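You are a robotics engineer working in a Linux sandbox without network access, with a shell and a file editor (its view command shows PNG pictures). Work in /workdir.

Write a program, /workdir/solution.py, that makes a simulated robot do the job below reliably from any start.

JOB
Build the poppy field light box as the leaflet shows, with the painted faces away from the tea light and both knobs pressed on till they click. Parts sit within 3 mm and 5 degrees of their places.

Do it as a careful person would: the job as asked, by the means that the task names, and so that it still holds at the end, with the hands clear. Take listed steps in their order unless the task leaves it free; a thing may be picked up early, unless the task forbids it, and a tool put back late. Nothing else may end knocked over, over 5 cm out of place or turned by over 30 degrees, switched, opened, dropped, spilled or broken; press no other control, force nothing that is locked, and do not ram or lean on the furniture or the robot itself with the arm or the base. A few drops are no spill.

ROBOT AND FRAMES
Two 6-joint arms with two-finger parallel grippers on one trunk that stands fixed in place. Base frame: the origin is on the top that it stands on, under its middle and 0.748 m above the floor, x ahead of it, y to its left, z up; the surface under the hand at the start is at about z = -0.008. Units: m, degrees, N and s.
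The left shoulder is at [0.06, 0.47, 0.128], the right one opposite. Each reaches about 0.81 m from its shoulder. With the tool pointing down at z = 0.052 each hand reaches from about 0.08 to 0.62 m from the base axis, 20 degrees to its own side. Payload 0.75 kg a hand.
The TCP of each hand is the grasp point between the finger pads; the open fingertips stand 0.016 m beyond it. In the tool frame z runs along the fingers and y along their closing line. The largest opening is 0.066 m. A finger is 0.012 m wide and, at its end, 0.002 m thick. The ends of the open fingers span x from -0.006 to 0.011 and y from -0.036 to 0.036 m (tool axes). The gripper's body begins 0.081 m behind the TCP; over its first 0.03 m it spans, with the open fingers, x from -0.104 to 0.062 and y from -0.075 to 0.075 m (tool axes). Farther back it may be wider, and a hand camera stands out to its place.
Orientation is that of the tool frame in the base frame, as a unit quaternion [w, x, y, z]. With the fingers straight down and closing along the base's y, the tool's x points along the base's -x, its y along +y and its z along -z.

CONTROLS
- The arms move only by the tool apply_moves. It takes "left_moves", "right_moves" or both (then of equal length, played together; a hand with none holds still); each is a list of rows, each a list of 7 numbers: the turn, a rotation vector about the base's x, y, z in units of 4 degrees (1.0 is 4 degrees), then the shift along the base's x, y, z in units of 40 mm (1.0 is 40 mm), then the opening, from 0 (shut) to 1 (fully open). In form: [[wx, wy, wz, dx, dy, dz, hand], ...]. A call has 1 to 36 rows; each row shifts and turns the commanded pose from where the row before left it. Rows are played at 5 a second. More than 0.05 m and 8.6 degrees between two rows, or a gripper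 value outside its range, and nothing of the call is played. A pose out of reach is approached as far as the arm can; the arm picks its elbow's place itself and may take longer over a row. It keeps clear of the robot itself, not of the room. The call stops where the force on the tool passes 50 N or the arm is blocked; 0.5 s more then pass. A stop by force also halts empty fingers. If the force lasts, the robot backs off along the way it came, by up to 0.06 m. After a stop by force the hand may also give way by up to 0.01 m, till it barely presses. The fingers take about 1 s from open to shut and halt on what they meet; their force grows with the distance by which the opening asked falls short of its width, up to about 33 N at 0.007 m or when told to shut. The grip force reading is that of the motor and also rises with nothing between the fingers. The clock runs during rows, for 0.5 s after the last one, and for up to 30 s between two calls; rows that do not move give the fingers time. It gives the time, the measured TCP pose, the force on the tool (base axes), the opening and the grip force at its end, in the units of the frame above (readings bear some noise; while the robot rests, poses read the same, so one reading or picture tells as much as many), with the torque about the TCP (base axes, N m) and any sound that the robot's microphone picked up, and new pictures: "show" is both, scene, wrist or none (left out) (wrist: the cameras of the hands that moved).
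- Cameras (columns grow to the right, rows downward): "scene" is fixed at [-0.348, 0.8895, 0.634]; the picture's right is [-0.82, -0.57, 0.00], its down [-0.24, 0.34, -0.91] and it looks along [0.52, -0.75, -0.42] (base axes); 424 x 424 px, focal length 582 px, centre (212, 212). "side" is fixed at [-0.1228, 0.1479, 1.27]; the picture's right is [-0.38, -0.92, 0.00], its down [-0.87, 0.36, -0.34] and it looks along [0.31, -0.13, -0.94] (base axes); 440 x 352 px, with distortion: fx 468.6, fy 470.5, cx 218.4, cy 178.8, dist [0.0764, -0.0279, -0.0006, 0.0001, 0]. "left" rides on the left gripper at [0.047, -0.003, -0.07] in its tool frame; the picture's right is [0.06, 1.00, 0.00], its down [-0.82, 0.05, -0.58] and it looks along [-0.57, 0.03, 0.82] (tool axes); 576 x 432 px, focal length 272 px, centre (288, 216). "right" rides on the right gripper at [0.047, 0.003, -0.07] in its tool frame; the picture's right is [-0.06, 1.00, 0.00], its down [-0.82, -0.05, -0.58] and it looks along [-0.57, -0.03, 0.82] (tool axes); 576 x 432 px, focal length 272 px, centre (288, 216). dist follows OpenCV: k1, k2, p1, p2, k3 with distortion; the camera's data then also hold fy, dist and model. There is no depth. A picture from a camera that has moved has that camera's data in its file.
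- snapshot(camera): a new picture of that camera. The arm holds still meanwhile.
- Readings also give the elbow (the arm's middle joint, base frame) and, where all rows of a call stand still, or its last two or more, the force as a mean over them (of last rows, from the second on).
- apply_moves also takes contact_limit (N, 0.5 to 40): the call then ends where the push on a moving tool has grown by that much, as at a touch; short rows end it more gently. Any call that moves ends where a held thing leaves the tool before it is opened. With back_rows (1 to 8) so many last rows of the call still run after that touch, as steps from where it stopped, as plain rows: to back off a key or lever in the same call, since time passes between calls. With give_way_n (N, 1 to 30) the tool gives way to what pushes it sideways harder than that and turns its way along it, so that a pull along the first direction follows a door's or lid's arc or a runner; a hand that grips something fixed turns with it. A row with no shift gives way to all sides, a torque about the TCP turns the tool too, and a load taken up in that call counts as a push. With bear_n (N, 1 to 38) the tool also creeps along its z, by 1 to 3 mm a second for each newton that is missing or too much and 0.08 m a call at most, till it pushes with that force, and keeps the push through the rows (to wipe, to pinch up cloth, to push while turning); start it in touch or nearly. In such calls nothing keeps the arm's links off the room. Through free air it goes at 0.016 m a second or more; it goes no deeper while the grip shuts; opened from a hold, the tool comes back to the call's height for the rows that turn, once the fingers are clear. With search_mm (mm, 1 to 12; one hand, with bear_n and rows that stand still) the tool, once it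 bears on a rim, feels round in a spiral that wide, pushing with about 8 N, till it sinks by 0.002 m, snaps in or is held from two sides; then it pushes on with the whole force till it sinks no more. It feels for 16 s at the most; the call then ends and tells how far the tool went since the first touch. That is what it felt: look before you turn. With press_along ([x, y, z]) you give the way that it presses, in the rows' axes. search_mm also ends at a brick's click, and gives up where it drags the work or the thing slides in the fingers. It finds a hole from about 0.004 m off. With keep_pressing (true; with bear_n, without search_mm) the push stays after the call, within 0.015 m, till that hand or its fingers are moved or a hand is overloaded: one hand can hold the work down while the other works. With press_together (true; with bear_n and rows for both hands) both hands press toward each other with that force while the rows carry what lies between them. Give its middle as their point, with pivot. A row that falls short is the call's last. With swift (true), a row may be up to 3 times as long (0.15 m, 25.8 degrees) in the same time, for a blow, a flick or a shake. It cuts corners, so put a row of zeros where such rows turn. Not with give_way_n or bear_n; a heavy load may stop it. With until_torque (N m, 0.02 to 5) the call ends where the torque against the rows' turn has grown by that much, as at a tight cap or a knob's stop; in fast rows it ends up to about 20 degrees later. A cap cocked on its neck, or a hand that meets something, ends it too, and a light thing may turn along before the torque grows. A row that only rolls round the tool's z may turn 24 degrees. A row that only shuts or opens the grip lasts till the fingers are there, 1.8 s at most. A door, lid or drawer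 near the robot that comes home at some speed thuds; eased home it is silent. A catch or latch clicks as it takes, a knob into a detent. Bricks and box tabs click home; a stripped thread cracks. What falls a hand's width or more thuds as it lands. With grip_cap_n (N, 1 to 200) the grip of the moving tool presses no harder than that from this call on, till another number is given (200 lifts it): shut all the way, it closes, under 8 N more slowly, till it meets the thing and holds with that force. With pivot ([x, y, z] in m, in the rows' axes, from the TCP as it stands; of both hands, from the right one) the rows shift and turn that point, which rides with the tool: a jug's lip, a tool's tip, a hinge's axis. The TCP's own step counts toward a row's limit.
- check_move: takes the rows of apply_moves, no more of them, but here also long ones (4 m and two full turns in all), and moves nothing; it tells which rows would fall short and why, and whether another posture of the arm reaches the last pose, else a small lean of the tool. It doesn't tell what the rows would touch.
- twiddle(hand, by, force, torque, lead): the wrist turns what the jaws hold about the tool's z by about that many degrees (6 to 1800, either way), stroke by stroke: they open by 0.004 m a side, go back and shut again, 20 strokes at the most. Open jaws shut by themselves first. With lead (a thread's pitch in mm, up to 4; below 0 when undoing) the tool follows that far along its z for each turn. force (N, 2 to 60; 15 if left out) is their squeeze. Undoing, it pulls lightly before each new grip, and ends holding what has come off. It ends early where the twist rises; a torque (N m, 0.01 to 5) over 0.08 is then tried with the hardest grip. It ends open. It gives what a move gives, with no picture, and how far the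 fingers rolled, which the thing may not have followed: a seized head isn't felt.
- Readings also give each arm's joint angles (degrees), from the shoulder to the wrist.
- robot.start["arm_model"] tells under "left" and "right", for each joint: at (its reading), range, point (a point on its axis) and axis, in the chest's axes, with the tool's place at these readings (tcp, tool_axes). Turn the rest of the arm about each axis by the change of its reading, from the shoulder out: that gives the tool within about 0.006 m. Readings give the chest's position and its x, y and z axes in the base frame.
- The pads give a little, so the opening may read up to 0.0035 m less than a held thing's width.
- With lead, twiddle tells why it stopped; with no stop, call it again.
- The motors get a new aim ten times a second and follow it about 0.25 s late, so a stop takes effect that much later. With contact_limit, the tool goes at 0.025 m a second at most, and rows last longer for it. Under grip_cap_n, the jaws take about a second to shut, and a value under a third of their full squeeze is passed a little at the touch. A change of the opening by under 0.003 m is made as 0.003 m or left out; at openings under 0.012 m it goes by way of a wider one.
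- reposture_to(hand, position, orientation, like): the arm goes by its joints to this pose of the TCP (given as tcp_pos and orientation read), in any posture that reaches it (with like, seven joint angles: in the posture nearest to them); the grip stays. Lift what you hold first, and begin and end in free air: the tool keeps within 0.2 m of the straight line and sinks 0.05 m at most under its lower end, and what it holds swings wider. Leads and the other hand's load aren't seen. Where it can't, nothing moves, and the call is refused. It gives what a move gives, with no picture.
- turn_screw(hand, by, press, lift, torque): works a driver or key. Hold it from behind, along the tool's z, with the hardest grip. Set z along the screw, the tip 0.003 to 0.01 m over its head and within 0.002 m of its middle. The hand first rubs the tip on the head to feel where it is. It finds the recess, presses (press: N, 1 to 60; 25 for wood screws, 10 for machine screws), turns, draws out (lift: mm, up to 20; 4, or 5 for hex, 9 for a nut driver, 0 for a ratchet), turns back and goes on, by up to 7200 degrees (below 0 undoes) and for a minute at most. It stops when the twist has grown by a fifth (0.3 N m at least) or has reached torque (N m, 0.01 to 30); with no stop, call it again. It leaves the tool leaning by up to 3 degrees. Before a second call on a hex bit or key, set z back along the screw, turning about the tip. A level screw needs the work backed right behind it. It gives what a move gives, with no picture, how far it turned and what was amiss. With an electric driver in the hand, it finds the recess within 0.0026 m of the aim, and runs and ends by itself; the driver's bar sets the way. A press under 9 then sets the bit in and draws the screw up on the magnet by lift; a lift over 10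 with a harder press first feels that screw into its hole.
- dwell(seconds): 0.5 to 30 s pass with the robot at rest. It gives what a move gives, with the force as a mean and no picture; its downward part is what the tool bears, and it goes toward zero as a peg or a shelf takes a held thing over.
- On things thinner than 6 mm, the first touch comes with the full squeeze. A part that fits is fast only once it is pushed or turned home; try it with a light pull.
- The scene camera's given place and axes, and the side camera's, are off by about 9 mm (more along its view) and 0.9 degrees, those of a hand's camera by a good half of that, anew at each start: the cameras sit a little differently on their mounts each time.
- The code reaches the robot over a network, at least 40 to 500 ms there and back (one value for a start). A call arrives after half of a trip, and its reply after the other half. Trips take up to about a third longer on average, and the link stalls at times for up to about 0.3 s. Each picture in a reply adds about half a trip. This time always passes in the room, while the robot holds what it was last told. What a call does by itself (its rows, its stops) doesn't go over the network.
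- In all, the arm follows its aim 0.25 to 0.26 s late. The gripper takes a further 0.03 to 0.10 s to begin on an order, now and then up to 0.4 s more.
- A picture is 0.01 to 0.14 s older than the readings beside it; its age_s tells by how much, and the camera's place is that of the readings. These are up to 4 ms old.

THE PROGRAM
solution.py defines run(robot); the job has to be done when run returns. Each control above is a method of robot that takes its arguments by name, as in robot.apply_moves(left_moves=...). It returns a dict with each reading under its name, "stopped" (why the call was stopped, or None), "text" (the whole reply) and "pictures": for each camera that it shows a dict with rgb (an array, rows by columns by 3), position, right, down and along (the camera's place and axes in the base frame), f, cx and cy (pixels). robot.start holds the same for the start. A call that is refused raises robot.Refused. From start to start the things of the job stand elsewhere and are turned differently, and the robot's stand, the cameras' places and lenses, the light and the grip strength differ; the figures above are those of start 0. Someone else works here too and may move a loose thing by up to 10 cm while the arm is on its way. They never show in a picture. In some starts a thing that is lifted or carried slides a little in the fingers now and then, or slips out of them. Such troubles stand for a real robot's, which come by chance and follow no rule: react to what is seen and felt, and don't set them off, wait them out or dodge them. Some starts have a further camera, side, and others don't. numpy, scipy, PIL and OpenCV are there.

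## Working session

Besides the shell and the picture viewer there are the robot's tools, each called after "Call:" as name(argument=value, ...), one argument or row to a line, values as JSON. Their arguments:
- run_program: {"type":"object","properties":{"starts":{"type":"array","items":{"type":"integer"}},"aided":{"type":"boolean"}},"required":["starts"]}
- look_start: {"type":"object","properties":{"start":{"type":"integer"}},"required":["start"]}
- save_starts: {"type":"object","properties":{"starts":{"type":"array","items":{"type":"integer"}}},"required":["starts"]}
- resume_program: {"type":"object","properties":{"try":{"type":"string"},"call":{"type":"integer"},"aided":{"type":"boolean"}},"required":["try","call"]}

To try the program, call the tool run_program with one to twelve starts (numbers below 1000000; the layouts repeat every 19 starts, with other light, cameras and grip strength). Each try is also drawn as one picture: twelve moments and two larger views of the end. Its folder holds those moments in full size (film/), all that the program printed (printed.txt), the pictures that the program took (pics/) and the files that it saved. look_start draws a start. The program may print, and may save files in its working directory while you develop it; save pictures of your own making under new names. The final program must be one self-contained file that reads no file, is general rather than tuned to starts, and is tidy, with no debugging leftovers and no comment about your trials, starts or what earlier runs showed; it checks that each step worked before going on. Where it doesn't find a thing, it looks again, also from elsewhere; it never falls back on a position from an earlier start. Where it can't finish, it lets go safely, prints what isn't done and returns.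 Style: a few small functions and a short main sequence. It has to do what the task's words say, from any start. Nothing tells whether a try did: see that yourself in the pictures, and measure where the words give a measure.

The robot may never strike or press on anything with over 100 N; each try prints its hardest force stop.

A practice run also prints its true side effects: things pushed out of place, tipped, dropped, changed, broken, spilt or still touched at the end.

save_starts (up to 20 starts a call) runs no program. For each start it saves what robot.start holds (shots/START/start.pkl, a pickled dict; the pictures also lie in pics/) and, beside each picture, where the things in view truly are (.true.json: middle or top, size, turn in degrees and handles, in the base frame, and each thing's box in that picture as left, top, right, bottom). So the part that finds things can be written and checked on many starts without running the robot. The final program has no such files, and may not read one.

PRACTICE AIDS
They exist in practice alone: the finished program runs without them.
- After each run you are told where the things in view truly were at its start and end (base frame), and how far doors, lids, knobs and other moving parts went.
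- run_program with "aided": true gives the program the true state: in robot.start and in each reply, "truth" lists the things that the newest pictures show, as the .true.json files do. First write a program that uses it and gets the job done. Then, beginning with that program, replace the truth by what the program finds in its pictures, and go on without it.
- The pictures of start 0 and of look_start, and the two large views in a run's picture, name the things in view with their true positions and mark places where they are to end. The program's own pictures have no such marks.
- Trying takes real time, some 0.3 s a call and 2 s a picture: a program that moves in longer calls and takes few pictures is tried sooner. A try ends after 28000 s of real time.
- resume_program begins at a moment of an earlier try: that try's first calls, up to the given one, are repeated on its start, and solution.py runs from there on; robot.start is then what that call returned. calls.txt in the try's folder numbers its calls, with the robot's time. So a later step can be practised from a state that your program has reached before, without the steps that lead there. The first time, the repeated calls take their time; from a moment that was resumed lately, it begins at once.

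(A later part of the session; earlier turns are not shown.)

```bash
cd /workdir && cat src/c_arm.py
```

```text
# ---------------------------------------------------------------- arms

JOINT_AXES = Z, Y, Y, Z, Y, Z
LINKS = [np.eye(4), shift(60, 0, 300), shift(z=300), np.eye(4), shift(z=199.7), np.eye(4)]
LOWEST = np.array([-60, -20, 27, -110, 15, -168])
HIGHEST = np.array([130, 66, 150, 110, 120, 168])
TIP = 16
WOBBLE = spread(0.15, 0.6)
SAG = np.array([0, 0.16, 0.1, 0.3, 0.2, 0])
GIVE = np.array([0.2, 0.22, 0.19, 0.4, 0.4, 0.4])
HAND_BALLS = np.array([(0, y, -96, 22) for y in range(-60, 61, 30)]
                      + [(47, 0, -75, 16), (28, 0, -82, 12), (-45, 0, -130, 25), (-75, 0, -125, 35)]
                      + [(0, 0, z, 36) for z in (-130, -165, -205)])
HAND_SOLIDS = np.array([block((-22, 22), (-76, 76), (-112, -80)), block((-105, 30), (-28, 28), (-230, -100))])


def finger_size(z):
    """Half the width and the thickness of a finger at a place along the tool."""
    return 6 + 0.37 * (TIP - z), 2 + 0.32 * (TIP - z)


def hand_balls(opening):
    balls = [(x * (half - thick / 2), y * (opening + thick) / 2, z, thick / 2)
             for z in (TIP - 1, 9, 1, -10, -25, -48) for half, thick in [finger_size(z)]
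             for x in (-1, 0, 1) for y in (-1, 1)]
    return np.vstack([balls, HAND_BALLS + (0, 0, 0, 5)])


def finger_solid(side):
    return solid([(x * (half + 1.5), side * y, z) for z in (TIP + 1, -62) for half, thick in [finger_size(z)]
                  for x in (-1, 1) for y in (0, thick + 1.5)])


FINGERS = {side: finger_solid(side) for side in (1, -1)}


class Arm(Body):
    """An arm's flange. Its six errors in the filter are the offsets of the joint readings, held in `local`."""

    def __init__(self, scene, robot, side):
        self.robot, self.side, self.sign = robot, side, 1 if side == 'left' else -1
        self.senses = np.array([-self.sign, 1, 1, -self.sign, 1, -self.sign])
        self.root = shift(60, 470 * self.sign, 128)
        stand = Body(scene, side + ' stand', None, None, np.eye(4), spread(0.3, 3.5, self.root))
        super().__init__(scene, side, None, stand, np.zeros(6), np.eye(6) * 2.3 ** 2)
        self.tool = Body(scene, side + ' tool', None, self, np.eye(4), WOBBLE)
        self.read(robot.start)
        picture = robot.start['pictures'][side]
        mount = np.eye(4)
        mount[:3, :3] = Rotation.from_matrix(np.array([picture[k] for k in ('right', 'down', 'along')]).T).as_matrix()
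        mount[:3, 3] = np.array(picture['position']) * 1000
        self.camera = Body(scene, side + ' camera', None, self.tool, inv(self.links(self.q)[-1]) @ mount,
                           spread(0.5, 3.5))
        self.aim, self.grip, self.looked_from, self.load, self.claims = self.q, self.opening, self.q, None, []
        self.drift = np.zeros(6)
        scene.arms.append(self)

    def links(self, angles):
        """The nominal pose of each joint, the last being the tool's."""
        pose, poses = self.root, []
        for j, axis in enumerate(JOINT_AXES):
            poses.append(pose @ turn(axis, self.senses[j] * angles[..., j]))
            pose = poses[-1] @ LINKS[j]
        return poses

    def screws(self, angles):
        """The twist in the room for one degree of each joint."""
        poses = self.links(angles)
        axes = np.array([pose[:3, axis] * sense for pose, axis, sense in zip(poses, JOINT_AXES, self.senses)])
        return np.radians(np.c_[axes, np.cross([pose[:3, 3] for pose in poses], axes)].T)

    def levers(self, angles, point):
        """The torque on each joint (N m) for one newton that presses down on a point."""
        screws = self.screws(angles)
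        return -np.degrees(np.cross(screws[:3].T, point[:3])[:, 2] + screws[5]) / 1000

    def softness(self, angles):
        """How far each joint's aim has to lead against the arm's weight, and how much more against friction."""
        poses = self.links(angles)
        load = sum(-weight * self.levers(angles, poses[joint] @ centre) * (np.arange(6) <= joint)
                   for joint, weight, centre in ((1, 8, (30, 0, 150, 1)), (2, 7, (0, 0, 150, 1)),
                                                 (5, 10, (-20, 0, -120, 1))))
        return SAG * load + self.drift, np.maximum(0.17, 0.1 + 0.085 * abs(load))

    def correct(self, error):
        self.local = self.local + error

    def pose(self):
        return self.parent.local @ self.links(self.q + self.local)[-1]

    def jacobian(self):
        rows = self.parent.jacobian()
        rows[:, self.slot] = self.screws(self.q + self.local)
        return rows

    def solve(self, tool):
        """The joint readings that bring the tool to these poses; NaN where it is out of reach."""
        flange = inv(self.parent.local @ self.root) @ tool @ inv(self.tool.local)
        x, y, z = np.moveaxis((flange @ inv(LINKS[4]))[..., :3, 3], -1, 0)
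        upper, fore, crank = np.hypot(60, 300), 300, np.arctan2(60, 300)
        far = np.sqrt(x * x + y * y + z * z)
        with np.errstate(invalid='ignore'):
            elbow = np.arccos((far ** 2 - upper ** 2 - fore ** 2) / (2 * upper * fore)) + crank
            raised = np.arccos((far ** 2 + upper ** 2 - fore ** 2) / (2 * upper * far)) + crank
        angles = list(np.degrees([np.arctan2(y, x), np.arctan2(np.hypot(x, y), z) - raised, elbow]))
        wrist = turn(Y, -angles[1] - angles[2]) @ turn(Z, -angles[0]) @ flange
        angles += list(np.degrees([np.arctan2(wrist[..., 1, 2], wrist[..., 0, 2]),
                                   np.arccos(np.clip(wrist[..., 2, 2], -1, 1)),
                                   np.arctan2(wrist[..., 2, 1], -wrist[..., 2, 0])]))
        return np.stack(angles, -1) * self.senses - self.local

    def read(self, reply):
        """Merges the readings of the joints and of the tool's pose."""
        joints = np.delete(reply[self.side + '_joint angles'], 2)
        pose = shift(*np.multiply(reply[self.side + '_tcp_pos'], 1000))
        pose[:3, :3] = Rotation.from_quat(np.roll(reply[self.side + '_orientation'], -1)).as_matrix()
        tool, noise = self.links(joints)[-1], np.repeat([np.radians(0.035), 0.13], 3)
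        rows = np.vstack([adjoint(inv(tool)) @ self.screws(joints) / noise[:, None], np.eye(6) / 0.03])
        self.q = joints + np.linalg.lstsq(rows, np.r_[twist_of(inv(tool) @ pose) / noise, np.zeros(6)], rcond=None)[0]
        self.opening = reply[self.side + '_gripper_width'] * 1000
        self.scene.listen(reply)

    def solids(self):
        fingers = [FINGERS[side] @ shift(y=-side * self.opening / 2) for side in (1, -1)]
        return np.concatenate([fingers, HAND_SOLIDS]) @ inv(self.tool.pose())

    def other(self):
        return self.scene.arms[self is self.scene.arms[0]]

    def balls(self, q, opening, laden=True):
        """Centres and radii of balls that fill the hand, its load and the arm."""
        poses = self.parent.local @ self.links(q + self.local)
        balls = hand_balls(opening)
        if self.load and laden:
            balls = np.vstack([balls, np.pad(carry(self.load.local, self.load.shape.skin), ((0, 0), (0, 1)))])
        fore = carry(poses[2], np.outer([0, 50, 100, 150, 200, 250], (0, 0, 1)))
        upper = carry(poses[1], np.outer([120, 180, 240, 300], (0, 0, 1)))
        centres = np.concatenate([carry(poses[-1] @ self.tool.local, balls[:, :3]), fore, upper], -2)
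        return centres, np.r_[balls[:, 3], [36] * 10]

    def send(self, aims, grip, **options):
        """Commands a row of joint aims."""
        poses = self.links(np.array([self.aim, *aims]))[-1]
        turns = Rotation.from_matrix(poses[1:, :3, :3] @ poses[:-1, :3, :3].swapaxes(1, 2)).as_rotvec(degrees=True)
        rows = []
        for row in np.c_[turns / 4, np.diff(poses[:, :3, 3], axis=0) / 40]:
            parts = int(max(norm(row[:3]) / 2, norm(row[3:]) / 1.2)) + 1
            rows += [[*(row / parts).tolist(), float(grip / 66)]] * parts
        self.aim, self.grip = aims[-1], grip
        for first in range(0, len(rows), 36):
            reply = self.robot.apply_moves(**{self.side + '_moves': rows[first:first + 36]}, **options)
            self.read(reply)
            if reply['stopped'] or 'commanded pose is now the measured' in reply['text']:
                self.aim, self.drift = self.q, np.zeros(6)
                raise Trouble(f'the {self.side} arm stopped: {reply["stopped"]}')

    def follow(self, path, grip=None, free=True):
        """Moves the joint readings along a path. In free air, what they fall short corrects later aims."""
        last, way, aims = self.q, np.zeros(6), []
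        for q in path:
            moves = abs(q - last) > 0.04
            way, last = np.where(moves, np.sign(q - last), way), np.where(moves, q, last)
            sag, play = self.softness(last)
            aims.append(last + sag + way * play)
        self.send(aims + aims[-1:] * (1 + (len(path) > 6)), self.grip if grip is None else grip)
        if free:
            self.drift = self.drift + 0.5 * (last - self.q).clip(-1, 1)

    def anchor(self, q):
        """Goes to a posture by an absolute command, so that the commanded pose is known from here on."""
        pose = self.links(q)[-1]
        try:
            self.read(self.robot.reposture_to(
                hand=self.side, position=(pose[:3, 3] / 1000).tolist(), like=np.insert(q, 2, 0).tolist(),
                orientation=np.roll(Rotation.from_matrix(pose[:3, :3]).as_quat(), 1).tolist()))
        except self.robot.Refused as refusal:
            raise Trouble(f'the {self.side} arm cannot go there: {refusal}') from refusal
        self.aim, self.drift = q, np.zeros(6)

    def squeeze(self, grip, **options):
        self.send([self.aim] * 3, grip, **options)

    def push(self, q, point, force):
        """Presses straight down on a point from a posture: the aims lead by as much as the joints give."""
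        (sag, play), levers = self.softness(q), self.levers(q + self.local, point)
        aim = q + sag + GIVE * levers * force + play * np.clip(levers * force, -1, 1)
        self.send(np.linspace(self.aim, aim, 4)[[1, 2, 3, 3, 3, 3]], self.grip)
```

```bash
cd /workdir && cat src/d_vision.py src/e_motion.py
```

```text
# ---------------------------------------------------------------- vision

SURPRISE = 45


class View:
    """A picture of a hand camera, with maps of its edges and colours."""

    def __init__(self, arm, picture):
        self.arm, self.camera, self.focal, self.q = arm, arm.camera, picture['f'], arm.q
        self.centre = np.array([picture['cx'], picture['cy']]) - 0.5
        self.rgb = np.float32(picture['rgb'])
        self.size = np.array(self.rgb.shape[1::-1])
        self.cache = {}

    def pixels(self, points):
        return points[..., :2] / np.maximum(points[..., 2:], 1) * self.focal + self.centre

    def edge_maps(self, blur):
        """For eight directions, how strongly an edge across that direction stands out."""
        if blur not in self.cache:
            soft = cv2.GaussianBlur(np.sqrt(self.rgb + 8) * 20, (0, 0), 0.8)
            gx, gy = cv2.Sobel(soft, -1, 1, 0) / 8, cv2.Sobel(soft, -1, 0, 1) / 8
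            xx, xy, yy = (gx * gx).sum(2), (gx * gy).sum(2), (gy * gy).sum(2)
            maps = []
            for angle in np.arange(8) * np.pi / 8:
                c, s = np.float32([np.cos(angle), np.sin(angle)])
                power = xx * c * c + 2 * xy * c * s + yy * s * s
                edge = power / (power + 30) * (power / (xx + yy + 0.01)) ** 5
                maps.append(cv2.GaussianBlur(cv2.dilate(edge, np.ones((int(blur) * 2 - 1,) * 2)), (0, 0), blur * 0.7))
            self.cache[blur] = np.array(maps) - 0.7 * cv2.blur(np.mean(maps, 0), (25, 25))
        return self.cache[blur]

    def colour_map(self, colour):
        if colour not in self.cache:
            r, g, b = cv2.split(cv2.GaussianBlur(self.rgb, (0, 0), 1) + 5)
            warm, red = (r - b) / (r + b), (r - g) / (r + g)
            test = {'wood': np.minimum((warm - 0.1) / 0.08, (r - 55) / 25),
                    'brown': np.min([(0.14 - abs(red - 0.16)) / 0.04, (warm + 0.02) / 0.05, (145 - g) / 35], 0),
                    'white': np.minimum((0.17 - abs(warm)) / 0.06, (g - 85) / 50)}[colour]
            self.cache[colour] = np.clip(test, 0, 1)
        return self.cache[colour]

    def lookup(self, maps, pixels, *layer):
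        x, y = np.moveaxis(np.clip(pixels + 0.5, 0, self.size - 1).astype(int), -1, 0)
        return maps[(*layer, y, x)] * ((pixels > 0) & (pixels < self.size - 1)).all(-1)

    def inside(self, points):
        pixels = self.pixels(points)
        return (points[:, 2] > 25) & (pixels > 5).all(1) & (pixels < self.size - 6).all(1)

    def sees(self, points, without=()):
        camera = self.camera.pose()
        seen = self.inside(carry(inv(camera), points))
        seen[seen] = ~hidden(points[seen], camera[:3, 3], screens(self.arm.scene, without))
        return seen

    def edges_of(self, body):
        rows = body.shape.outline(self.camera.pose_in(body)[:3, 3])
        return rows[self.sees(carry(body.pose(), rows[:, :3]))]

    def paint_of(self, body):
        """Points that should show the body's colour, and points around a knob that should not, with their weights."""
        core, middle = body.shape.core[self.sees(carry(body.pose(), body.shape.core), [body])], body.shape.middle
        halo = middle + 1.35 * (self.edges_of(body)[::2, :3] - middle) if body.shape is KNOB else core[:0]
        return np.vstack([core, halo]), np.r_[np.ones(len(core)) / max(1, len(core)), -np.ones(len(halo)) / max(1, len(halo))]

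    def slopes(self, seen, rows):
        """Pixels and normals of edge samples, and their shift along the normal for each twist of the body."""
        points = carry(seen, rows[:, :3])
        pixels = self.pixels(points)
        normals = unit(self.pixels(points + 0.1 * rows[:, 3:] @ seen[:3, :3].T) - pixels)[:, ::-1] * (-1, 1)
        pull = np.c_[normals, -(normals * points[:, :2]).sum(1) / points[:, 2]] * self.focal / points[:, 2:]
        pull = pull @ seen[:3, :3]
        return pixels, normals, np.c_[np.cross(rows[:, :3], pull), pull]

    def twists(self, body):
        """From the filter's errors to the body's twist against this camera, in the body's frame."""
        return adjoint(inv(body.pose())) @ (body.jacobian() - self.camera.jacobian())

    def nearest_edges(self, pixels, normals, reach):
        """How far along each normal the picture has an edge, and how strong it is."""
        steps = np.arange(-reach - 1, reach + 1.01, 0.25)
        along = normals[:, ::-1] * (-1, 1)
        places = pixels[:, None, None] + steps[:, None, None] * normals[:, None, None]
        places = np.float32(places + np.array([-1.5, -0.5, 0.5, 1.5])[:, None] * along[:, None, None])
        strips = cv2.remap(self.rgb, places.reshape(len(pixels), -1, 2), None, cv2.INTER_CUBIC,
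                           borderMode=cv2.BORDER_REPLICATE).reshape(len(pixels), len(steps), 4, 3)
        profile, slant = strips.mean(2), (strips[:, :, 2:] - strips[:, :, :2]).mean(2) / 2
        rise = norm(profile[:, 5:] - profile[:, :-5], axis=2) / 1.25
        steps, level = (steps[5:] + steps[:-5]) / 2, np.sqrt(profile[:, 2:-3].mean(2).clip(0) / 100 + 0.15)
        before, peak, after = rise[:, :-2], rise[:, 1:-1], rise[:, 2:]
        sharp = (peak > after) & (peak >= before) & (peak > 2 * norm(slant[:, 3:-4], axis=2))
        strength = sharp * peak / level[:, 1:-1]
        best = (np.minimum(strength, 25) * np.exp(-(steps[1:-1] / reach) ** 2 * 1.5)).argmax(1)
        a, b, c, strength = (v[np.arange(len(best)), best] for v in (before, peak, after, strength))
        return steps[best + 1] + 0.125 * np.clip((a - c) / (a - 2 * b + c - 1e-6), -1, 1), strength


def screens(scene, without=()):
    return np.concatenate([scene.solids(without), *(arm.solids() for arm in scene.arms)])


def snap(arm):
    """Takes a picture. What the filter has learnt of the arms' local error fades as they move."""
    scene = arm.scene
    for each in scene.arms:
        keep, slot = np.exp(-norm(each.q - each.looked_from) / 60), each.tool.slot
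        scene.covariance[slot] *= keep
        scene.covariance[:, slot] *= keep
        each.tool.loosen((1 - keep ** 2) * WOBBLE)
        each.tool.local, each.looked_from = pose_of(keep * twist_of(each.tool.local)), each.q
    reply = arm.robot.snapshot(camera=arm.side)
    scene.listen(reply)
    return View(arm, reply['pictures'][arm.side])


def information(view, bodies):
    """How much a picture from the camera's present place would tell about the bodies."""
    rows = [view.slopes(body.pose_in(view.camera), view.edges_of(body))[2] @ view.twists(body) for body in bodies]
    rows = np.vstack([slopes / max(1, len(slopes) / 100) ** 0.25 for slopes in rows])
    return np.linalg.slogdet(np.eye(rows.shape[1]) + rows.T @ rows @ view.arm.scene.covariance)[1]


def rough_fits(body, views, colour):
    """Samples the filter's uncertainty and climbs on the edge maps. Returns the two best (score, correction)."""
    covariance, parts = body.scene.covariance, []
    for view in views:
        rows = view.edges_of(body)
        if len(rows) > 5:
            rows, seen = rows[::len(rows) // 130 + 1], body.pose_in(view.camera)
            parts.append((view, seen, rows[:, :3], *view.slopes(seen, rows)[1:], view.twists(body), view.paint_of(body)))
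    if not parts:
        return []
    values, vectors = np.linalg.eigh(covariance)
    root = vectors * np.sqrt(values.clip(0))
    moves = np.vstack([slopes @ twists @ root for *_, slopes, twists, _ in parts])
    pixels, axes = np.linalg.svd(moves / np.sqrt(len(moves)), full_matrices=False)[1:]
    axes, pixels = root @ axes[pixels > 0.15].T, pixels[pixels > 0.15]
    taken = body.scene.solids([body, body.scene.tray]) if body in body.scene.loose() else []

    def score(samples, blur):
        total = -0.006 * (samples ** 2).sum(1)
        for view, seen, points, normals, _, twists, (paint, shares) in parts:
            poses = seen @ pose_of(samples @ (twists @ axes).T)
            layer = np.round(np.arctan2(normals[:, 1], normals[:, 0]) * 8 / np.pi).astype(int) % 8
            value = view.lookup(view.edge_maps(blur), view.pixels(carry(poses, points)), layer).mean(1)
            if colour and len(paint):
                value += 0.3 * (view.lookup(view.colour_map(colour), view.pixels(carry(poses, paint))) @ shares - 1)
            if len(taken):
                value -= distance(carry(view.camera.pose() @ poses, body.shape.middle[None]), taken)[:, 0] < 6
            total += value * len(points) / len(moves)
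        return total

    count = int(np.clip(10 * np.prod(np.maximum(1, pixels / 1.2)), 60, 6000))
    samples = 1.2 * RNG.standard_normal((count, len(pixels)))
    samples[0] = 0
    values = np.concatenate([score(chunk, 3) for chunk in np.array_split(samples, len(samples) // 2000 + 1)])
    for keep, step, blur in (60, 4, 3), (40, 2.5, 3), (30, 2, 2), (20, 1.5, 2), (12, 1, 1), (8, 0.7, 1), (6, 0.4, 1):
        samples = samples[np.argsort(-values)[:keep]]
        jitter = RNG.standard_normal((len(samples), 14, len(pixels))) * np.minimum(0.6, 0.7 * step / pixels)
        jitter[:, 0] = 0
        trials = samples[:, None] + jitter
        values = score(np.concatenate(trials), blur).reshape(len(samples), -1)
        samples, values = trials[np.arange(len(samples)), values.argmax(1)], values.max(1)
    best = []
    for i in np.argsort(-values):
        if all(norm((samples[i] - samples[j]) * pixels) > 1.5 for j in best):
            best.append(i)
    return [(values[i], axes @ samples[i]) for i in best[:2]]


def fine_fit(body, views, colour, error):
    """An iterated filter update from a rough correction. Returns how well the body then matches, 0 to 1."""
    scene = body.scene
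    scene.correct(error)
    prior, one = scene.covariance, np.eye(len(error))
    for reach in (3, 2, 2, 1.5):
        slopes, gaps, weights = [], [], []
        for view in views:
            rows = view.edges_of(body)
            if len(rows):
                pixels, normals, slope = view.slopes(body.pose_in(view.camera), rows)
                gap, strength = view.nearest_edges(pixels, normals, reach)
                slopes.append(slope @ view.twists(body))
                gaps.append(gap)
                weights.append(np.clip((strength - 3) / 12, 0, 1) / (0.3 + (0.35 * norm(slope[:, 3:], axis=1)) ** 2))
        if sum(map(len, gaps)) < 8:
            return 0
        slopes, gaps, weights, before = np.vstack(slopes), np.concatenate(gaps), np.concatenate(weights), error
        for _ in range(4):
            misses = gaps - slopes @ (error - before)
            weighted = slopes.T * weights / (1 + (misses / (0.3 * reach)) ** 2) / max(1, len(gaps) / 100) ** 0.5
            gain = prior @ inv(one + weighted @ slopes @ prior)
            error = gain @ weighted @ (gaps + slopes @ before)
        scene.correct(error - before)
    scene.covariance = (gain + gain.T) / 2
    match = np.mean((weights > 0) / (1 + (misses / 0.9) ** 4))
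    for view in views * bool(colour):
        paint, shares = view.paint_of(body)
        if (shares > 0).sum() > 3:
            hits = view.lookup(view.colour_map(colour), view.pixels(carry(body.pose_in(view.camera), paint)))
            match *= np.clip(hits @ shares / 0.5, 0, 1)
    body.surprise = error @ weighted @ (gaps - slopes @ (error - before))
    return match * min(1, SURPRISE / body.surprise)


def locate(body, views, guesses=(), need=None):
    """Fits a body where it is expected, or else around each guess (parent, pose, covariance). True if it is there."""
    scene = body.scene
    saved, fits = scene.save(), []
    for guess in guesses or [None]:
        body.known = True
        if guess:
            body.hang(*guess)
        colour = (guess or body in scene.loose()) and body.shape.colour
        fits += [(value, colour, error, scene.save()) for value, error in rough_fits(body, views, colour)]
    best, body.match = saved, 0
    fits.sort(key=lambda fit: -fit[0])
    for value, colour, error, state in fits[:4]:
        if value > fits[0][0] - 0.08:
            scene.restore(state)
            match = fine_fit(body, views, colour, error)
            if guesses:
                match *= min(1, len(views[0].edges_of(body)) / body.shape.enough)
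            if match > body.match:
                best, body.match = scene.save(), match
    found = body.match > (need or body.shape.need)
    scene.restore(best if found else saved)
    return found


# ---------------------------------------------------------------- motion

ROOM = np.array([block((-900, 1500), (-1500, 1500), (-500, 0)), block((-400, 40), (-45, 45), (0, 900)),
                 block((-400, 58), (-58, 58), (0, 75)), block((-900, 1500), (-1500, -553), (0, 1500)),
                 block((-900, 1500), (553, 1500), (0, 1500)), block((130, 600), (400, 600), (0, 55)),
                 block((130, 600), (-600, -400), (0, 55))])
CRUISE = 150


def clearance(arm, q, opening, without=(), laden=True, alone=False):
    """The least gap between the arm, in each of the postures q, and everything else."""
    scene, other = arm.scene, arm.other()
    centres, radii = arm.balls(q, opening, laden)
    solids = np.concatenate([scene.solids([arm.load, other.load, *without]), ROOM @ inv(scene.table.pose()), *scene.unseen])
    low, high = centres.reshape(-1, 3).min(0), centres.reshape(-1, 3).max(0)
    nearest = (solids[..., :3] * np.where(solids[..., :3] > 0, low, high)).sum(-1) + solids[..., 3]
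    gaps = (distance(centres, solids[nearest.max(1) <= max(80, nearest.max(1).min())]) - radii).min(-1)
    if alone:
        return gaps
    far_centres, far_radii = other.balls(np.array([other.q, *other.claims]), other.grip)
    far_centres, far_radii = far_centres.reshape(-1, 3), np.tile(far_radii, len(far_centres))
    apart = (cdist(centres.reshape(-1, 3), far_centres) - far_radii).min(1).reshape(centres.shape[:-1])
    return np.minimum(gaps, (apart - radii).min(-1) - 8)


def strain(q):
    """A cost that grows towards the joints' limits, and is infinite beyond them."""
    slack = np.minimum(q - LOWEST, HIGHEST - q)
    cost = (np.maximum(0, 1 - slack / (10, 10, 25, 25, 25, 20)) ** 2).sum(-1) * 2
    return np.where((slack >= 0).all(-1), cost, np.inf)


def route(arm, goal, opening):
    """Postures that lead to the goal clear of everything: two trees grown towards each other, then cut short."""
    ends = np.array([arm.q, goal])
    margin = min(11, clearance(arm, ends, opening).min() - 1.5)
    weights = np.array([1, 1, 0.8, 0.5, 0.5, 0.3])

    def free(a, b):
        return clearance(arm, np.linspace(a, b, int(norm((a - b) * weights) / 1.5) + 2), opening).min() > margin

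    trees = [[ends[0]]], [[ends[1]]]
    way = list(ends) if free(*ends) else None
    for attempt in range(0 if way else 700):
        middle = ends[0] + RNG.uniform(-0.1, 1.1) * (ends[1] - ends[0])
        via = np.clip(middle + RNG.standard_normal(6) * min(30, 6 + attempt / 6) / weights ** 0.5, LOWEST, HIGHEST)
        if clearance(arm, via[None], opening)[0] > margin:
            branches = [min(tree, key=lambda branch: norm((branch[-1] - via) * weights)) for tree in trees]
            reached = [free(branch[-1], via) for branch in branches]
            if all(reached):
                way = branches[0] + [via] + branches[1][::-1]
                break
            for tree, branch in itertools.compress(zip(trees, branches), reached):
                tree.append(branch + [via])
    if way is None:
        raise Trouble(f'no free way for the {arm.side} arm')
    for _ in range(20 * (len(way) > 2)):
        i, j = np.sort(RNG.choice(len(way) - 1, 2, replace=False))
        a, b = [way[k] + RNG.random() * (way[k + 1] - way[k]) for k in (i, j)]
        if free(a, b):
            way = way[:i + 1] + [a, b] + way[j + 1:]
    return np.array(way)


def eased(count):
    return (1 - np.cos(np.linspace(0, np.pi, int(count) + 2)[1:])) / 2


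def travel(arm, goal, grip=None):
    way = route(arm, goal, arm.opening if grip is None else max(grip, arm.opening))
    marks = np.r_[0, np.cumsum(norm(np.diff(way, axis=0) / (2.6, 2.6, 3, 5, 4.5, 5.5), axis=1) + 1e-6)]
    at = eased(marks[-1] * (1.25 if arm.load else 1) + 1) * marks[-1]
    arm.follow(np.stack([np.interp(at, marks, angles) for angles in way.T], 1), grip)


def glide(arm, tool, step=12, grip=None, free=True):
    """Moves the tool along a straight line."""
    start = arm.tool.pose()
    twist = twist_of(inv(start) @ tool)
    shares = eased(max(norm(twist[3:]) / step, np.degrees(norm(twist[:3])) / 3))
    path = arm.solve(start @ pose_of(np.outer(shares, twist)))
    if not (path[:, 2] > LOWEST[2] - 9).all() or abs(np.diff([arm.q, *path], axis=0)).max() > 25:
        raise Trouble(f'out of the {arm.side} arm\'s reach')
    arm.follow(path, grip, free)


def settle(arm, tool, points, tolerance, rounds=5):
    """Backs up and comes down again till these points of the tool frame are in place, above all sideways.

    Every joint thus arrives the way it will go on, with its play taken up. Returns the miss.
    """
    goal, above = arm.solve(np.array([tool, shift(z=5) @ tool]))
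    back = np.where(above > goal, 1, -1) * np.maximum(abs(above - goal), 0.3)
    for attempt in range(rounds + 1):
        miss = norm((carry(tool, points) - carry(arm.tool.pose(), points)) * (1, 1, 0.4), axis=1).max()
        if attempt == rounds or miss < tolerance and (attempt or tolerance > 1):
            return miss
        arm.follow(goal + np.outer([1, 1, 0.5, 0], back))


def rise(arm, height):
    """Raises the tool straight up by that much, or as far as the arm reaches with ease."""
    tools = np.array([shift(z=z) for z in np.linspace(0, max(height, 0), 21)]) @ arm.tool.pose()
    fine = np.isfinite(strain(arm.solve(tools)))
    fine[:3] = True
    glide(arm, tools[np.cumprod(fine).sum() - 1])


def park(arm):
    rest = arm.solve(shift(280, 300 * arm.sign, 270) @ turn(Z, -35 * arm.sign) @ DOWN)
    if abs(rest - arm.q).max() > 6:
        travel(arm, rest, 66)


def viewpoints(arm, target, distances, elevations):
    """Free postures, drawn at random, in which the arm's camera faces the target."""
    bearing, elevation, away, high, flip = RNG.uniform((0, elevations[0], distances[0], -3, 0),
                                                       (360, elevations[1], distances[1], 22, 1.3), (900, 5)).T
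    cameras = shift(*target) @ turn(Z, bearing) @ turn(Y, 90 + elevation) @ turn(Z, np.where(flip < 1, 90, -90))
    cameras[:, :3, 3] -= cameras[:, :3, 2] * away[:, None]
    options = arm.solve(cameras @ turn(X, -high) @ inv(arm.camera.local))
    options = options[strain(options) < 1.2][:400]
    return list(options[clearance(arm, options, 66) > 15]) if len(options) else []


def look(arm, target, merit, distances=(190, 300), elevations=(15, 85), shoot=True):
    """Takes a picture of the target from the place, among many tried, that has the highest merit."""
    options = []
    for wider in range(8):
        if len(options) < 25:
            options += viewpoints(arm, target, np.add(distances, (0, 25 * wider)), np.add(elevations, (0, 4 * wider)))
    blank, here, merits = View(arm, arm.robot.start['pictures'][arm.side]), (arm.q, arm.opening), []
    for arm.q in options[:40]:
        arm.opening = 66
        merits.append(merit(blank) - norm(arm.q - here[0]) / 400)
    arm.q, arm.opening = here
    for best in np.argsort(merits)[::-1][:4]:
        try:
            travel(arm, options[best], 66)
            return snap(arm) if shoot else None
        except Trouble:
            continue
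    raise Trouble(f'no place for the {arm.side} camera')
```

```bash
cd /workdir && cat src/f_survey.py src/g_job.py
```

```text
# ---------------------------------------------------------------- finding things

PAINTS = {'blue': (35, 70, 135), 'purple': (65, 45, 105), 'yellow': (150, 115, 35), 'red': (130, 40, 50),
          'green': (35, 80, 45)}
PALE = 150, 130, 100
LYING = shift(-12, 0, 8) @ turn(Y, 83.2)


class Kit(Scene):
    """The robot and the things of the job."""

    def __init__(self, robot):
        super().__init__()
        self.left, self.right = Arm(self, robot, 'left'), Arm(self, robot, 'right')
        self.base = Body(self, 'base', BASE)
        self.rack, self.leaflet = Body(self, 'panel rack', FULL_RACK), Body(self, 'leaflet', LEAFLET)
        self.light, self.roof = Body(self, 'tea light', LIGHT), Body(self, 'roof', ROOF)
        self.panels = [Body(self, 'panel', PANEL) for _ in SLOTS]
        self.walls = [Body(self, 'side wall', WALL) for _ in range(2)]
        self.knobs = [Body(self, 'knob', KNOB) for _ in range(2)]

    def ground(self, point):
        """The height of the table, or of the parts board's floor, under a point."""
        over = self.tray.known and (abs(carry(inv(self.tray.local), np.array([point]))[0, :2]) < (113, 128)).all()
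        return FLOOR if over else 0


def guesses_for(kit, body, centre, size):
    """The ways in which a thing may stand or lie in a region."""
    yaws = {BASE: range(0, 360, 20), LEAFLET: [-90], TRAY: [-100, -80], FULL_RACK: [-100, -80],
            LIGHT: [0], KNOB: [0]}.get(body.shape, range(0, 180, 20))
    small = body.shape.skin is not None
    if body.parent and not small:
        yaws = heading(body.local) + np.arange(-40, 41, 20)
    rests = [turn(Z, yaw) for yaw in yaws]
    if body.shape is KNOB:
        rests += [turn(Z, yaw) @ LYING for yaw in range(0, 360, 30)]
    return [(kit.table, shift(*place[:2], kit.ground(place) * small) @ rest,
             spread((0, 0, 9), (35, 35, 0), inv(rest) @ shift(z=rest[2, 3])))
            for place in region(centre, size, 110) for rest in rests]


def region(centre, size, step):
    return grid(*[(c - s / 2, c + s / 2) for c, s in zip(centre, np.ones(2) * size)], (0, 0), step)


def resting(body, degrees, mm):
    """The uncertainty of a thing that may have been pushed along the table."""
    return spread((0, 0, degrees), (mm, mm, 0), inv(body.pose()) @ shift(*body.middle()))


def lay(kit, part):
    """Sets a loose part on what is under it, so that it goes along when that is moved."""
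    ground, pose = kit.ground(part.middle()), part.pose_in(kit.table)
    lift = ground - round(carry(pose, part.shape.skin)[:, 2].min() / FLOOR) * FLOOR
    under = kit.tray if ground else kit.table
    part.hang(under, kit.table.pose_in(under) @ shift(z=lift) @ pose, resting(part, 3, 2 + abs(lift) / 2))


def spot(kit, body, view, centre, size):
    """Searches one picture for a thing."""
    saved = kit.save()
    found = locate(body, [view], guesses_for(kit, body, centre, size), body.shape.need + 0.07)
    if found and body in kit.loose():
        lay(kit, body)
        found = locate(body, [view])
    if not found:
        kit.restore(saved)
    return found


def track(kit, view, bodies):
    """Refits those of the things that the picture shows well. One that is not where it was counts as a change."""
    for body in bodies:
        if body in kit.loose():
            body.loosen(resting(body, 2, 1))
        shown = body.known and len(view.edges_of(body)) / body.shape.enough
        if shown > 0.6 and not locate(body, [view]) and shown > 1:
            kit.changes += 1
            body.known = body not in kit.loose()
            spot(kit, body, view, body.middle()[:2], 110)


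def find(kit, arm, bodies, centre, size, looks=4):
    """Looks over a region, from a new side each time, till all these things are found."""
    cover, reach = region(centre, np.add(size, 100), 25) + (0, 0, 10), ((260, 380), (45, 85))
    if bodies == [kit.leaflet]:
        cover, reach = carry(shift(*centre) @ turn(Z, -90), LEAFLET.edges[:, :3] * 1.15), ((330, 450), (15, 50))
    fresh = np.ones(len(cover))
    for _ in range(looks):
        view = look(arm, cover.mean(0), lambda view: 12 * fresh @ view.sees(cover) / fresh.sum(), *reach)
        fresh[view.sees(cover)] *= 0.4
        track(kit, view, [kit.base, kit.tray, kit.rack, *kit.loose()])
        for body in bodies:
            if not body.known:
                spot(kit, body, view, centre, size)
        if all(body.known for body in bodies):
            return True
    return False


def study(kit, arm, bodies):
    """One more picture, from where it tells most about these things and about the arm itself."""
    track(kit, look(arm, bodies[0].middle(), lambda view: information(view, bodies)), bodies)


def name_panels(kit):
    """Tells the panels apart by the paint on their top bars, and turns each one's -y to its painted face."""
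    bars = {side: np.array([(x, 2.2 * side, 95.5) for x in range(-50, 51, 5)]) for side in (-1, 1)}
    references = chroma(np.array([*PAINTS.values(), PALE]))
    seen = {(panel, side): [] for panel in kit.panels for side in bars}
    costs = np.full((5, 2, 5), 9.0)

    def shown(view, panel, side):
        points = carry(panel.pose(), bars[side])
        return points[view.sees(points) & (unit(view.camera.pose()[:3, 3] - points) @ panel.pose()[:3, 1] * side > 0.3)]

    def merit(view):
        return sum(min(len(shown(view, *face)), 12) / 6 for face, colours in seen.items()
                   if len(colours) < 8 and costs[kit.panels.index(face[0])].min() > 1) + sum(
            len(shown(view, panel, -1)) for panel in kit.panels) / 100

    for _ in range(5):
        view = look(kit.left, kit.rack.pose()[:3, 3] + (0, 0, 80), merit, (190, 290), (25, 65))
        track(kit, view, [kit.rack, kit.base])
        for panel in kit.panels:
            locate(panel, [view])
        for (panel, side), colours in seen.items():
            x, y = np.round(view.pixels(carry(inv(view.camera.pose()), shown(view, panel, side)))).astype(int).T
            colours += list(view.rgb[y, x])
            if len(colours) > 4:
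                misses = norm(references - np.median(chroma(np.array(colours)), 0), axis=1)
                costs[kit.panels.index(panel), int(side > 0)] = 9 if misses.argmin() == 5 else misses[:5]
        rows, paints = linear_sum_assignment(costs.min(1))
        if costs.min(1)[rows, paints].max() < 1:
            for panel, paint, cost in zip(kit.panels, paints, costs):
                panel.name = list(PAINTS)[paint] + ' panel'
                panel.hang(kit.rack, panel.local @ turn(Z, 180 * cost[:, paint].argmin()), spread(0.3, 0.3))
            kit.panels = [kit.panels[i] for i in np.argsort(paints)]
            return
    raise Trouble('the panels could not be told apart')


def chroma(colours):
    logs = np.log(colours + 15.0)
    return logs - logs.mean(1, keepdims=True)


def calibrate(kit):
    """Finds the big things and views them from several sides. False if one of them did not stay put meanwhile."""
    changes = kit.changes
    for arm, body, centre, size, studies in (
            (kit.right, kit.base, (240, 0), (110, 0), [[kit.base]] * 2),
            (kit.right, kit.tray, (290, -240), (100, 0), [[kit.tray, kit.base]] * 2),
            (kit.left, kit.rack, (280, 220), (100, 0), [[kit.rack, kit.base]] * 2 + [[kit.base]]),
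            (kit.right, kit.leaflet, (440, 0), (70, 0), [[kit.base, kit.leaflet]])):
        park(arm.other())
        if not (find(kit, arm, [body], centre, size) or find(kit, arm, [body], centre, np.add(size, 110))):
            return False
        for bodies in studies:
            study(kit, arm, bodies)
        if kit.changes > changes:
            return False
    return True


def survey(kit):
    """Finds everything, calibrating both arms on the way."""
    kit.unseen = [[block((60, 520), (-420, 420), (0, 135)), block((400, 700), (-300, 300), (0, 270))]]
    for arm in kit.arms:
        arm.anchor(arm.solve(shift(*np.clip(arm.tool.pose()[:3, 3], (0, -400, 260), (320, 400, 400))) @ DOWN))
        park(arm)
    blank = kit.save()
    for _ in range(6):
        if calibrate(kit):
            break
        kit.restore(blank)
    else:
        raise Trouble('the base, the boards and the leaflet were not all found')
    kit.rack.shape = RACK
    for panel, y in zip(kit.panels, SLOTS):
        panel.hang(kit.rack, shift(0, y, FLOOR), spread(0.3, 0.3))
        panel.known = True
    find(kit, kit.right, [kit.roof, *kit.walls, kit.light, *kit.knobs], kit.tray.local[:2, 3], 110)
    park(kit.right)
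    name_panels(kit)
    park(kit.left)
    kit.unseen = []


# ---------------------------------------------------------------- planning

class Handling:
    """How a kind of part is held and fitted. `way` leads from over its seat into it, in stages that are checked."""

    def __init__(self, width, height, depth, entry, way, sides=(0, 180), offsets=(0,), symmetric=True, force=200):
        self.width, self.entry, self.way, self.drop = width, entry, way, way[-1][-1][2, 3]
        self.sides, self.symmetric, self.force = np.array(sides), symmetric, force
        ways = list(itertools.product(offsets, range(-90, 91, 10)))
        self.grasps = turn(Z, self.sides)[:, None] @ np.array(
            [shift(x, 0, height) @ turn(Y, tilt) @ DOWN @ shift(z=depth - TIP) for x, tilt in ways])
        self.costs = np.array([(x / 40) ** 2 for x, _ in ways])
        self.pinch = shift(z=TIP - depth)


def down(*heights):
    return [shift(z=z) for z in heights]


def corner_first(x, z):
    return shift(70 + x, 0, z) @ turn(Y, 3) @ shift(-70)


ROUND = range(0, 360, 20)
HANDLING = {
    LIGHT: Handling(38, 14, 5, 6, [down(10), down(0)], ROUND, force=6),
    PANEL: Handling(4, 95, 11, 12, [[corner_first(-1.6, 16)], [corner_first(-1.6, 8.3), corner_first(1.7, 8.3),
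                                                                shift(1.3, 0, 6), shift(z=0.3)]],
                    offsets=(0, -20, 20, -40, 40), symmetric=False),
    WALL: Handling(14, 84.5, 5.5, 106, [down(110), down(98), down(75, 50, 30, 14), down(6.5)],
                   offsets=(-10, 10, -30, 30)),
    ROOF: Handling(16, 17, 6, 17.5, [down(21.5), down(9.5), down(0.5)], offsets=(0, -15, 15)),
    KNOB: Handling(20, 16.5, 5.5, 10.5, [down(14.5), down(2.5)], ROUND),
}
BACK, SLACK = shift(z=-55), 16


def holds(arm, part, pose, lift, slack):
    """The cost of each grasp of the part at this pose, with room to back off and to lift; infinite if it fails."""
    how = HANDLING[part.shape]
    tools = pose @ how.grasps
    postures = arm.solve(np.array([tools, shift(z=lift) @ tools, tools @ BACK]))
    tilt = np.degrees(np.arccos(-tools[..., 2, 2].clip(-1, 1)))
    costs = strain(postures[:2]).sum(0) + strain(postures[2]) / 4 + (tilt / 35) ** 2 + how.costs
    costs += np.where(np.isfinite(strain(arm.solve(shift(z=max(lift, CRUISE - pose[2, 3])) @ tools))), 0, 1)
    costs[abs(tools[..., 2, 1]) > 0.2] = np.inf
    able = np.isfinite(costs)
    if able.any():
        gaps = clearance(arm, postures[:, able], how.width + slack, [part], laden=False, alone=True).min(0)
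        costs[able] += np.where(gaps > -0.5, np.exp(-gaps / 2) / (4 if part.shape is WALL else 1), np.inf)
    return costs


def pickings(arm, part, pose):
    return holds(arm, part, pose, 30, SLACK)


def best_way(part, starts, ends):
    """The cheapest grasp that suits both poses: its cost, the grasp, and the part's turn at the end."""
    how = HANDLING[part.shape]
    costs = starts + (ends.min(0) if how.symmetric else ends)
    side, way = np.unravel_index(costs.argmin(), costs.shape)
    end_side = ends[:, way].argmin() if how.symmetric else side
    return costs[side, way], how.grasps[side, way], turn(Z, how.sides[end_side] - how.sides[side])


def free_spots(kit, part):
    """Places where the part can rest on its own, clear of everything."""
    solids = np.concatenate([kit.solids([part]), ROOM[1:] @ inv(kit.table.pose())])
    rests = [turn(Z, yaw) for yaw in ((0,) if part.shape is KNOB else (0, 45, 90, 135))]
    if part.shape is KNOB and part.local[2, 2] < 0.5:
        rests += [turn(Z, yaw) @ LYING for yaw in (0, 45, 90)]
    spots = [shift(x, y, kit.ground((x, y, 0))) @ rest for x, y, _ in grid((100, 420), (-330, 110), (0, 0), 20)
             for rest in rests]
    skins = carry(np.array(spots), part.shape.skin)
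    feet = skins.mean(1, keepdims=True) + (skins - skins.mean(1, keepdims=True))[:, skins[0, :, 2] < 26] * (1.3, 1.3, 1)
    feet[..., 2] = skins[..., 2].min(1, keepdims=True) + 1.5
    level = np.ptp([[kit.ground(point) for point in foot] for foot in feet], axis=1) == 0
    return [pose for pose, skin, foot in itertools.compress(zip(spots, skins, feet), level)
            if distance(carry(kit.table.pose(), foot), solids).min() > 0
            and distance(carry(kit.table.pose() @ shift(z=18), skin), solids).min() > 14]


def plan(kit, part, seat):
    """Chooses the hand, the grasp and the next place: the seat, or a free spot from which the seat is reached.

    A held part keeps its grasp. With no seat, any free spot will do.
    """
    how = HANDLING[part.shape]
    if any(arm.load for arm in kit.arms):
        same = norm(how.grasps - kit.grasp, axis=(2, 3)) == 0
        starts = {arm: np.where(same & bool(arm.load), 0, np.inf) for arm in kit.arms}
    else:
        starts = {arm: pickings(arm, part, part.pose()) for arm in kit.arms}
    parent, pose = (kit.base, seat) if seat is not None else part.home
    ends = {arm: holds(arm, part, shift(z=how.drop + 3) @ parent.pose() @ pose, how.entry - how.drop + 8, 6)
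            for arm in kit.arms}
    options = []
    for arm in kit.arms:
        cost, grasp, spin = best_way(part, starts[arm], ends[arm])
        options.append((cost, arm, grasp, parent, pose @ spin))
    if min(option[0] for option in options) > 5 and part.shape is not PANEL:
        spots = free_spots(kit, part)
        ease = [sum(strain(arm.solve(kit.table.pose() @ pose @ how.grasps)).min().clip(0, 9) for arm in kit.arms
                    if np.isfinite(starts[arm].min()) or np.isfinite(ends[arm].min())) + RNG.random() * 2
                for pose in spots]
        for pose in [spots[i] for i in np.argsort(ease)[:30]]:
            there = {arm: pickings(arm, part, kit.table.pose() @ pose) for arm in kit.arms}
            onward = min(best_way(part, there[arm], ends[arm])[0] for arm in kit.arms) if seat is not None else 0
            for arm in kit.arms:
                cost, grasp, spin = best_way(part, starts[arm], there[arm])
                options.append((cost + onward + 2, arm, grasp, kit.table, pose @ spin))
    cost, arm, kit.grasp, parent, pose = min(options, key=lambda option: option[0])
    if not np.isfinite(cost):
        raise Trouble(f'no way to take the {part.name} to its place')
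    return arm, parent, pose
```

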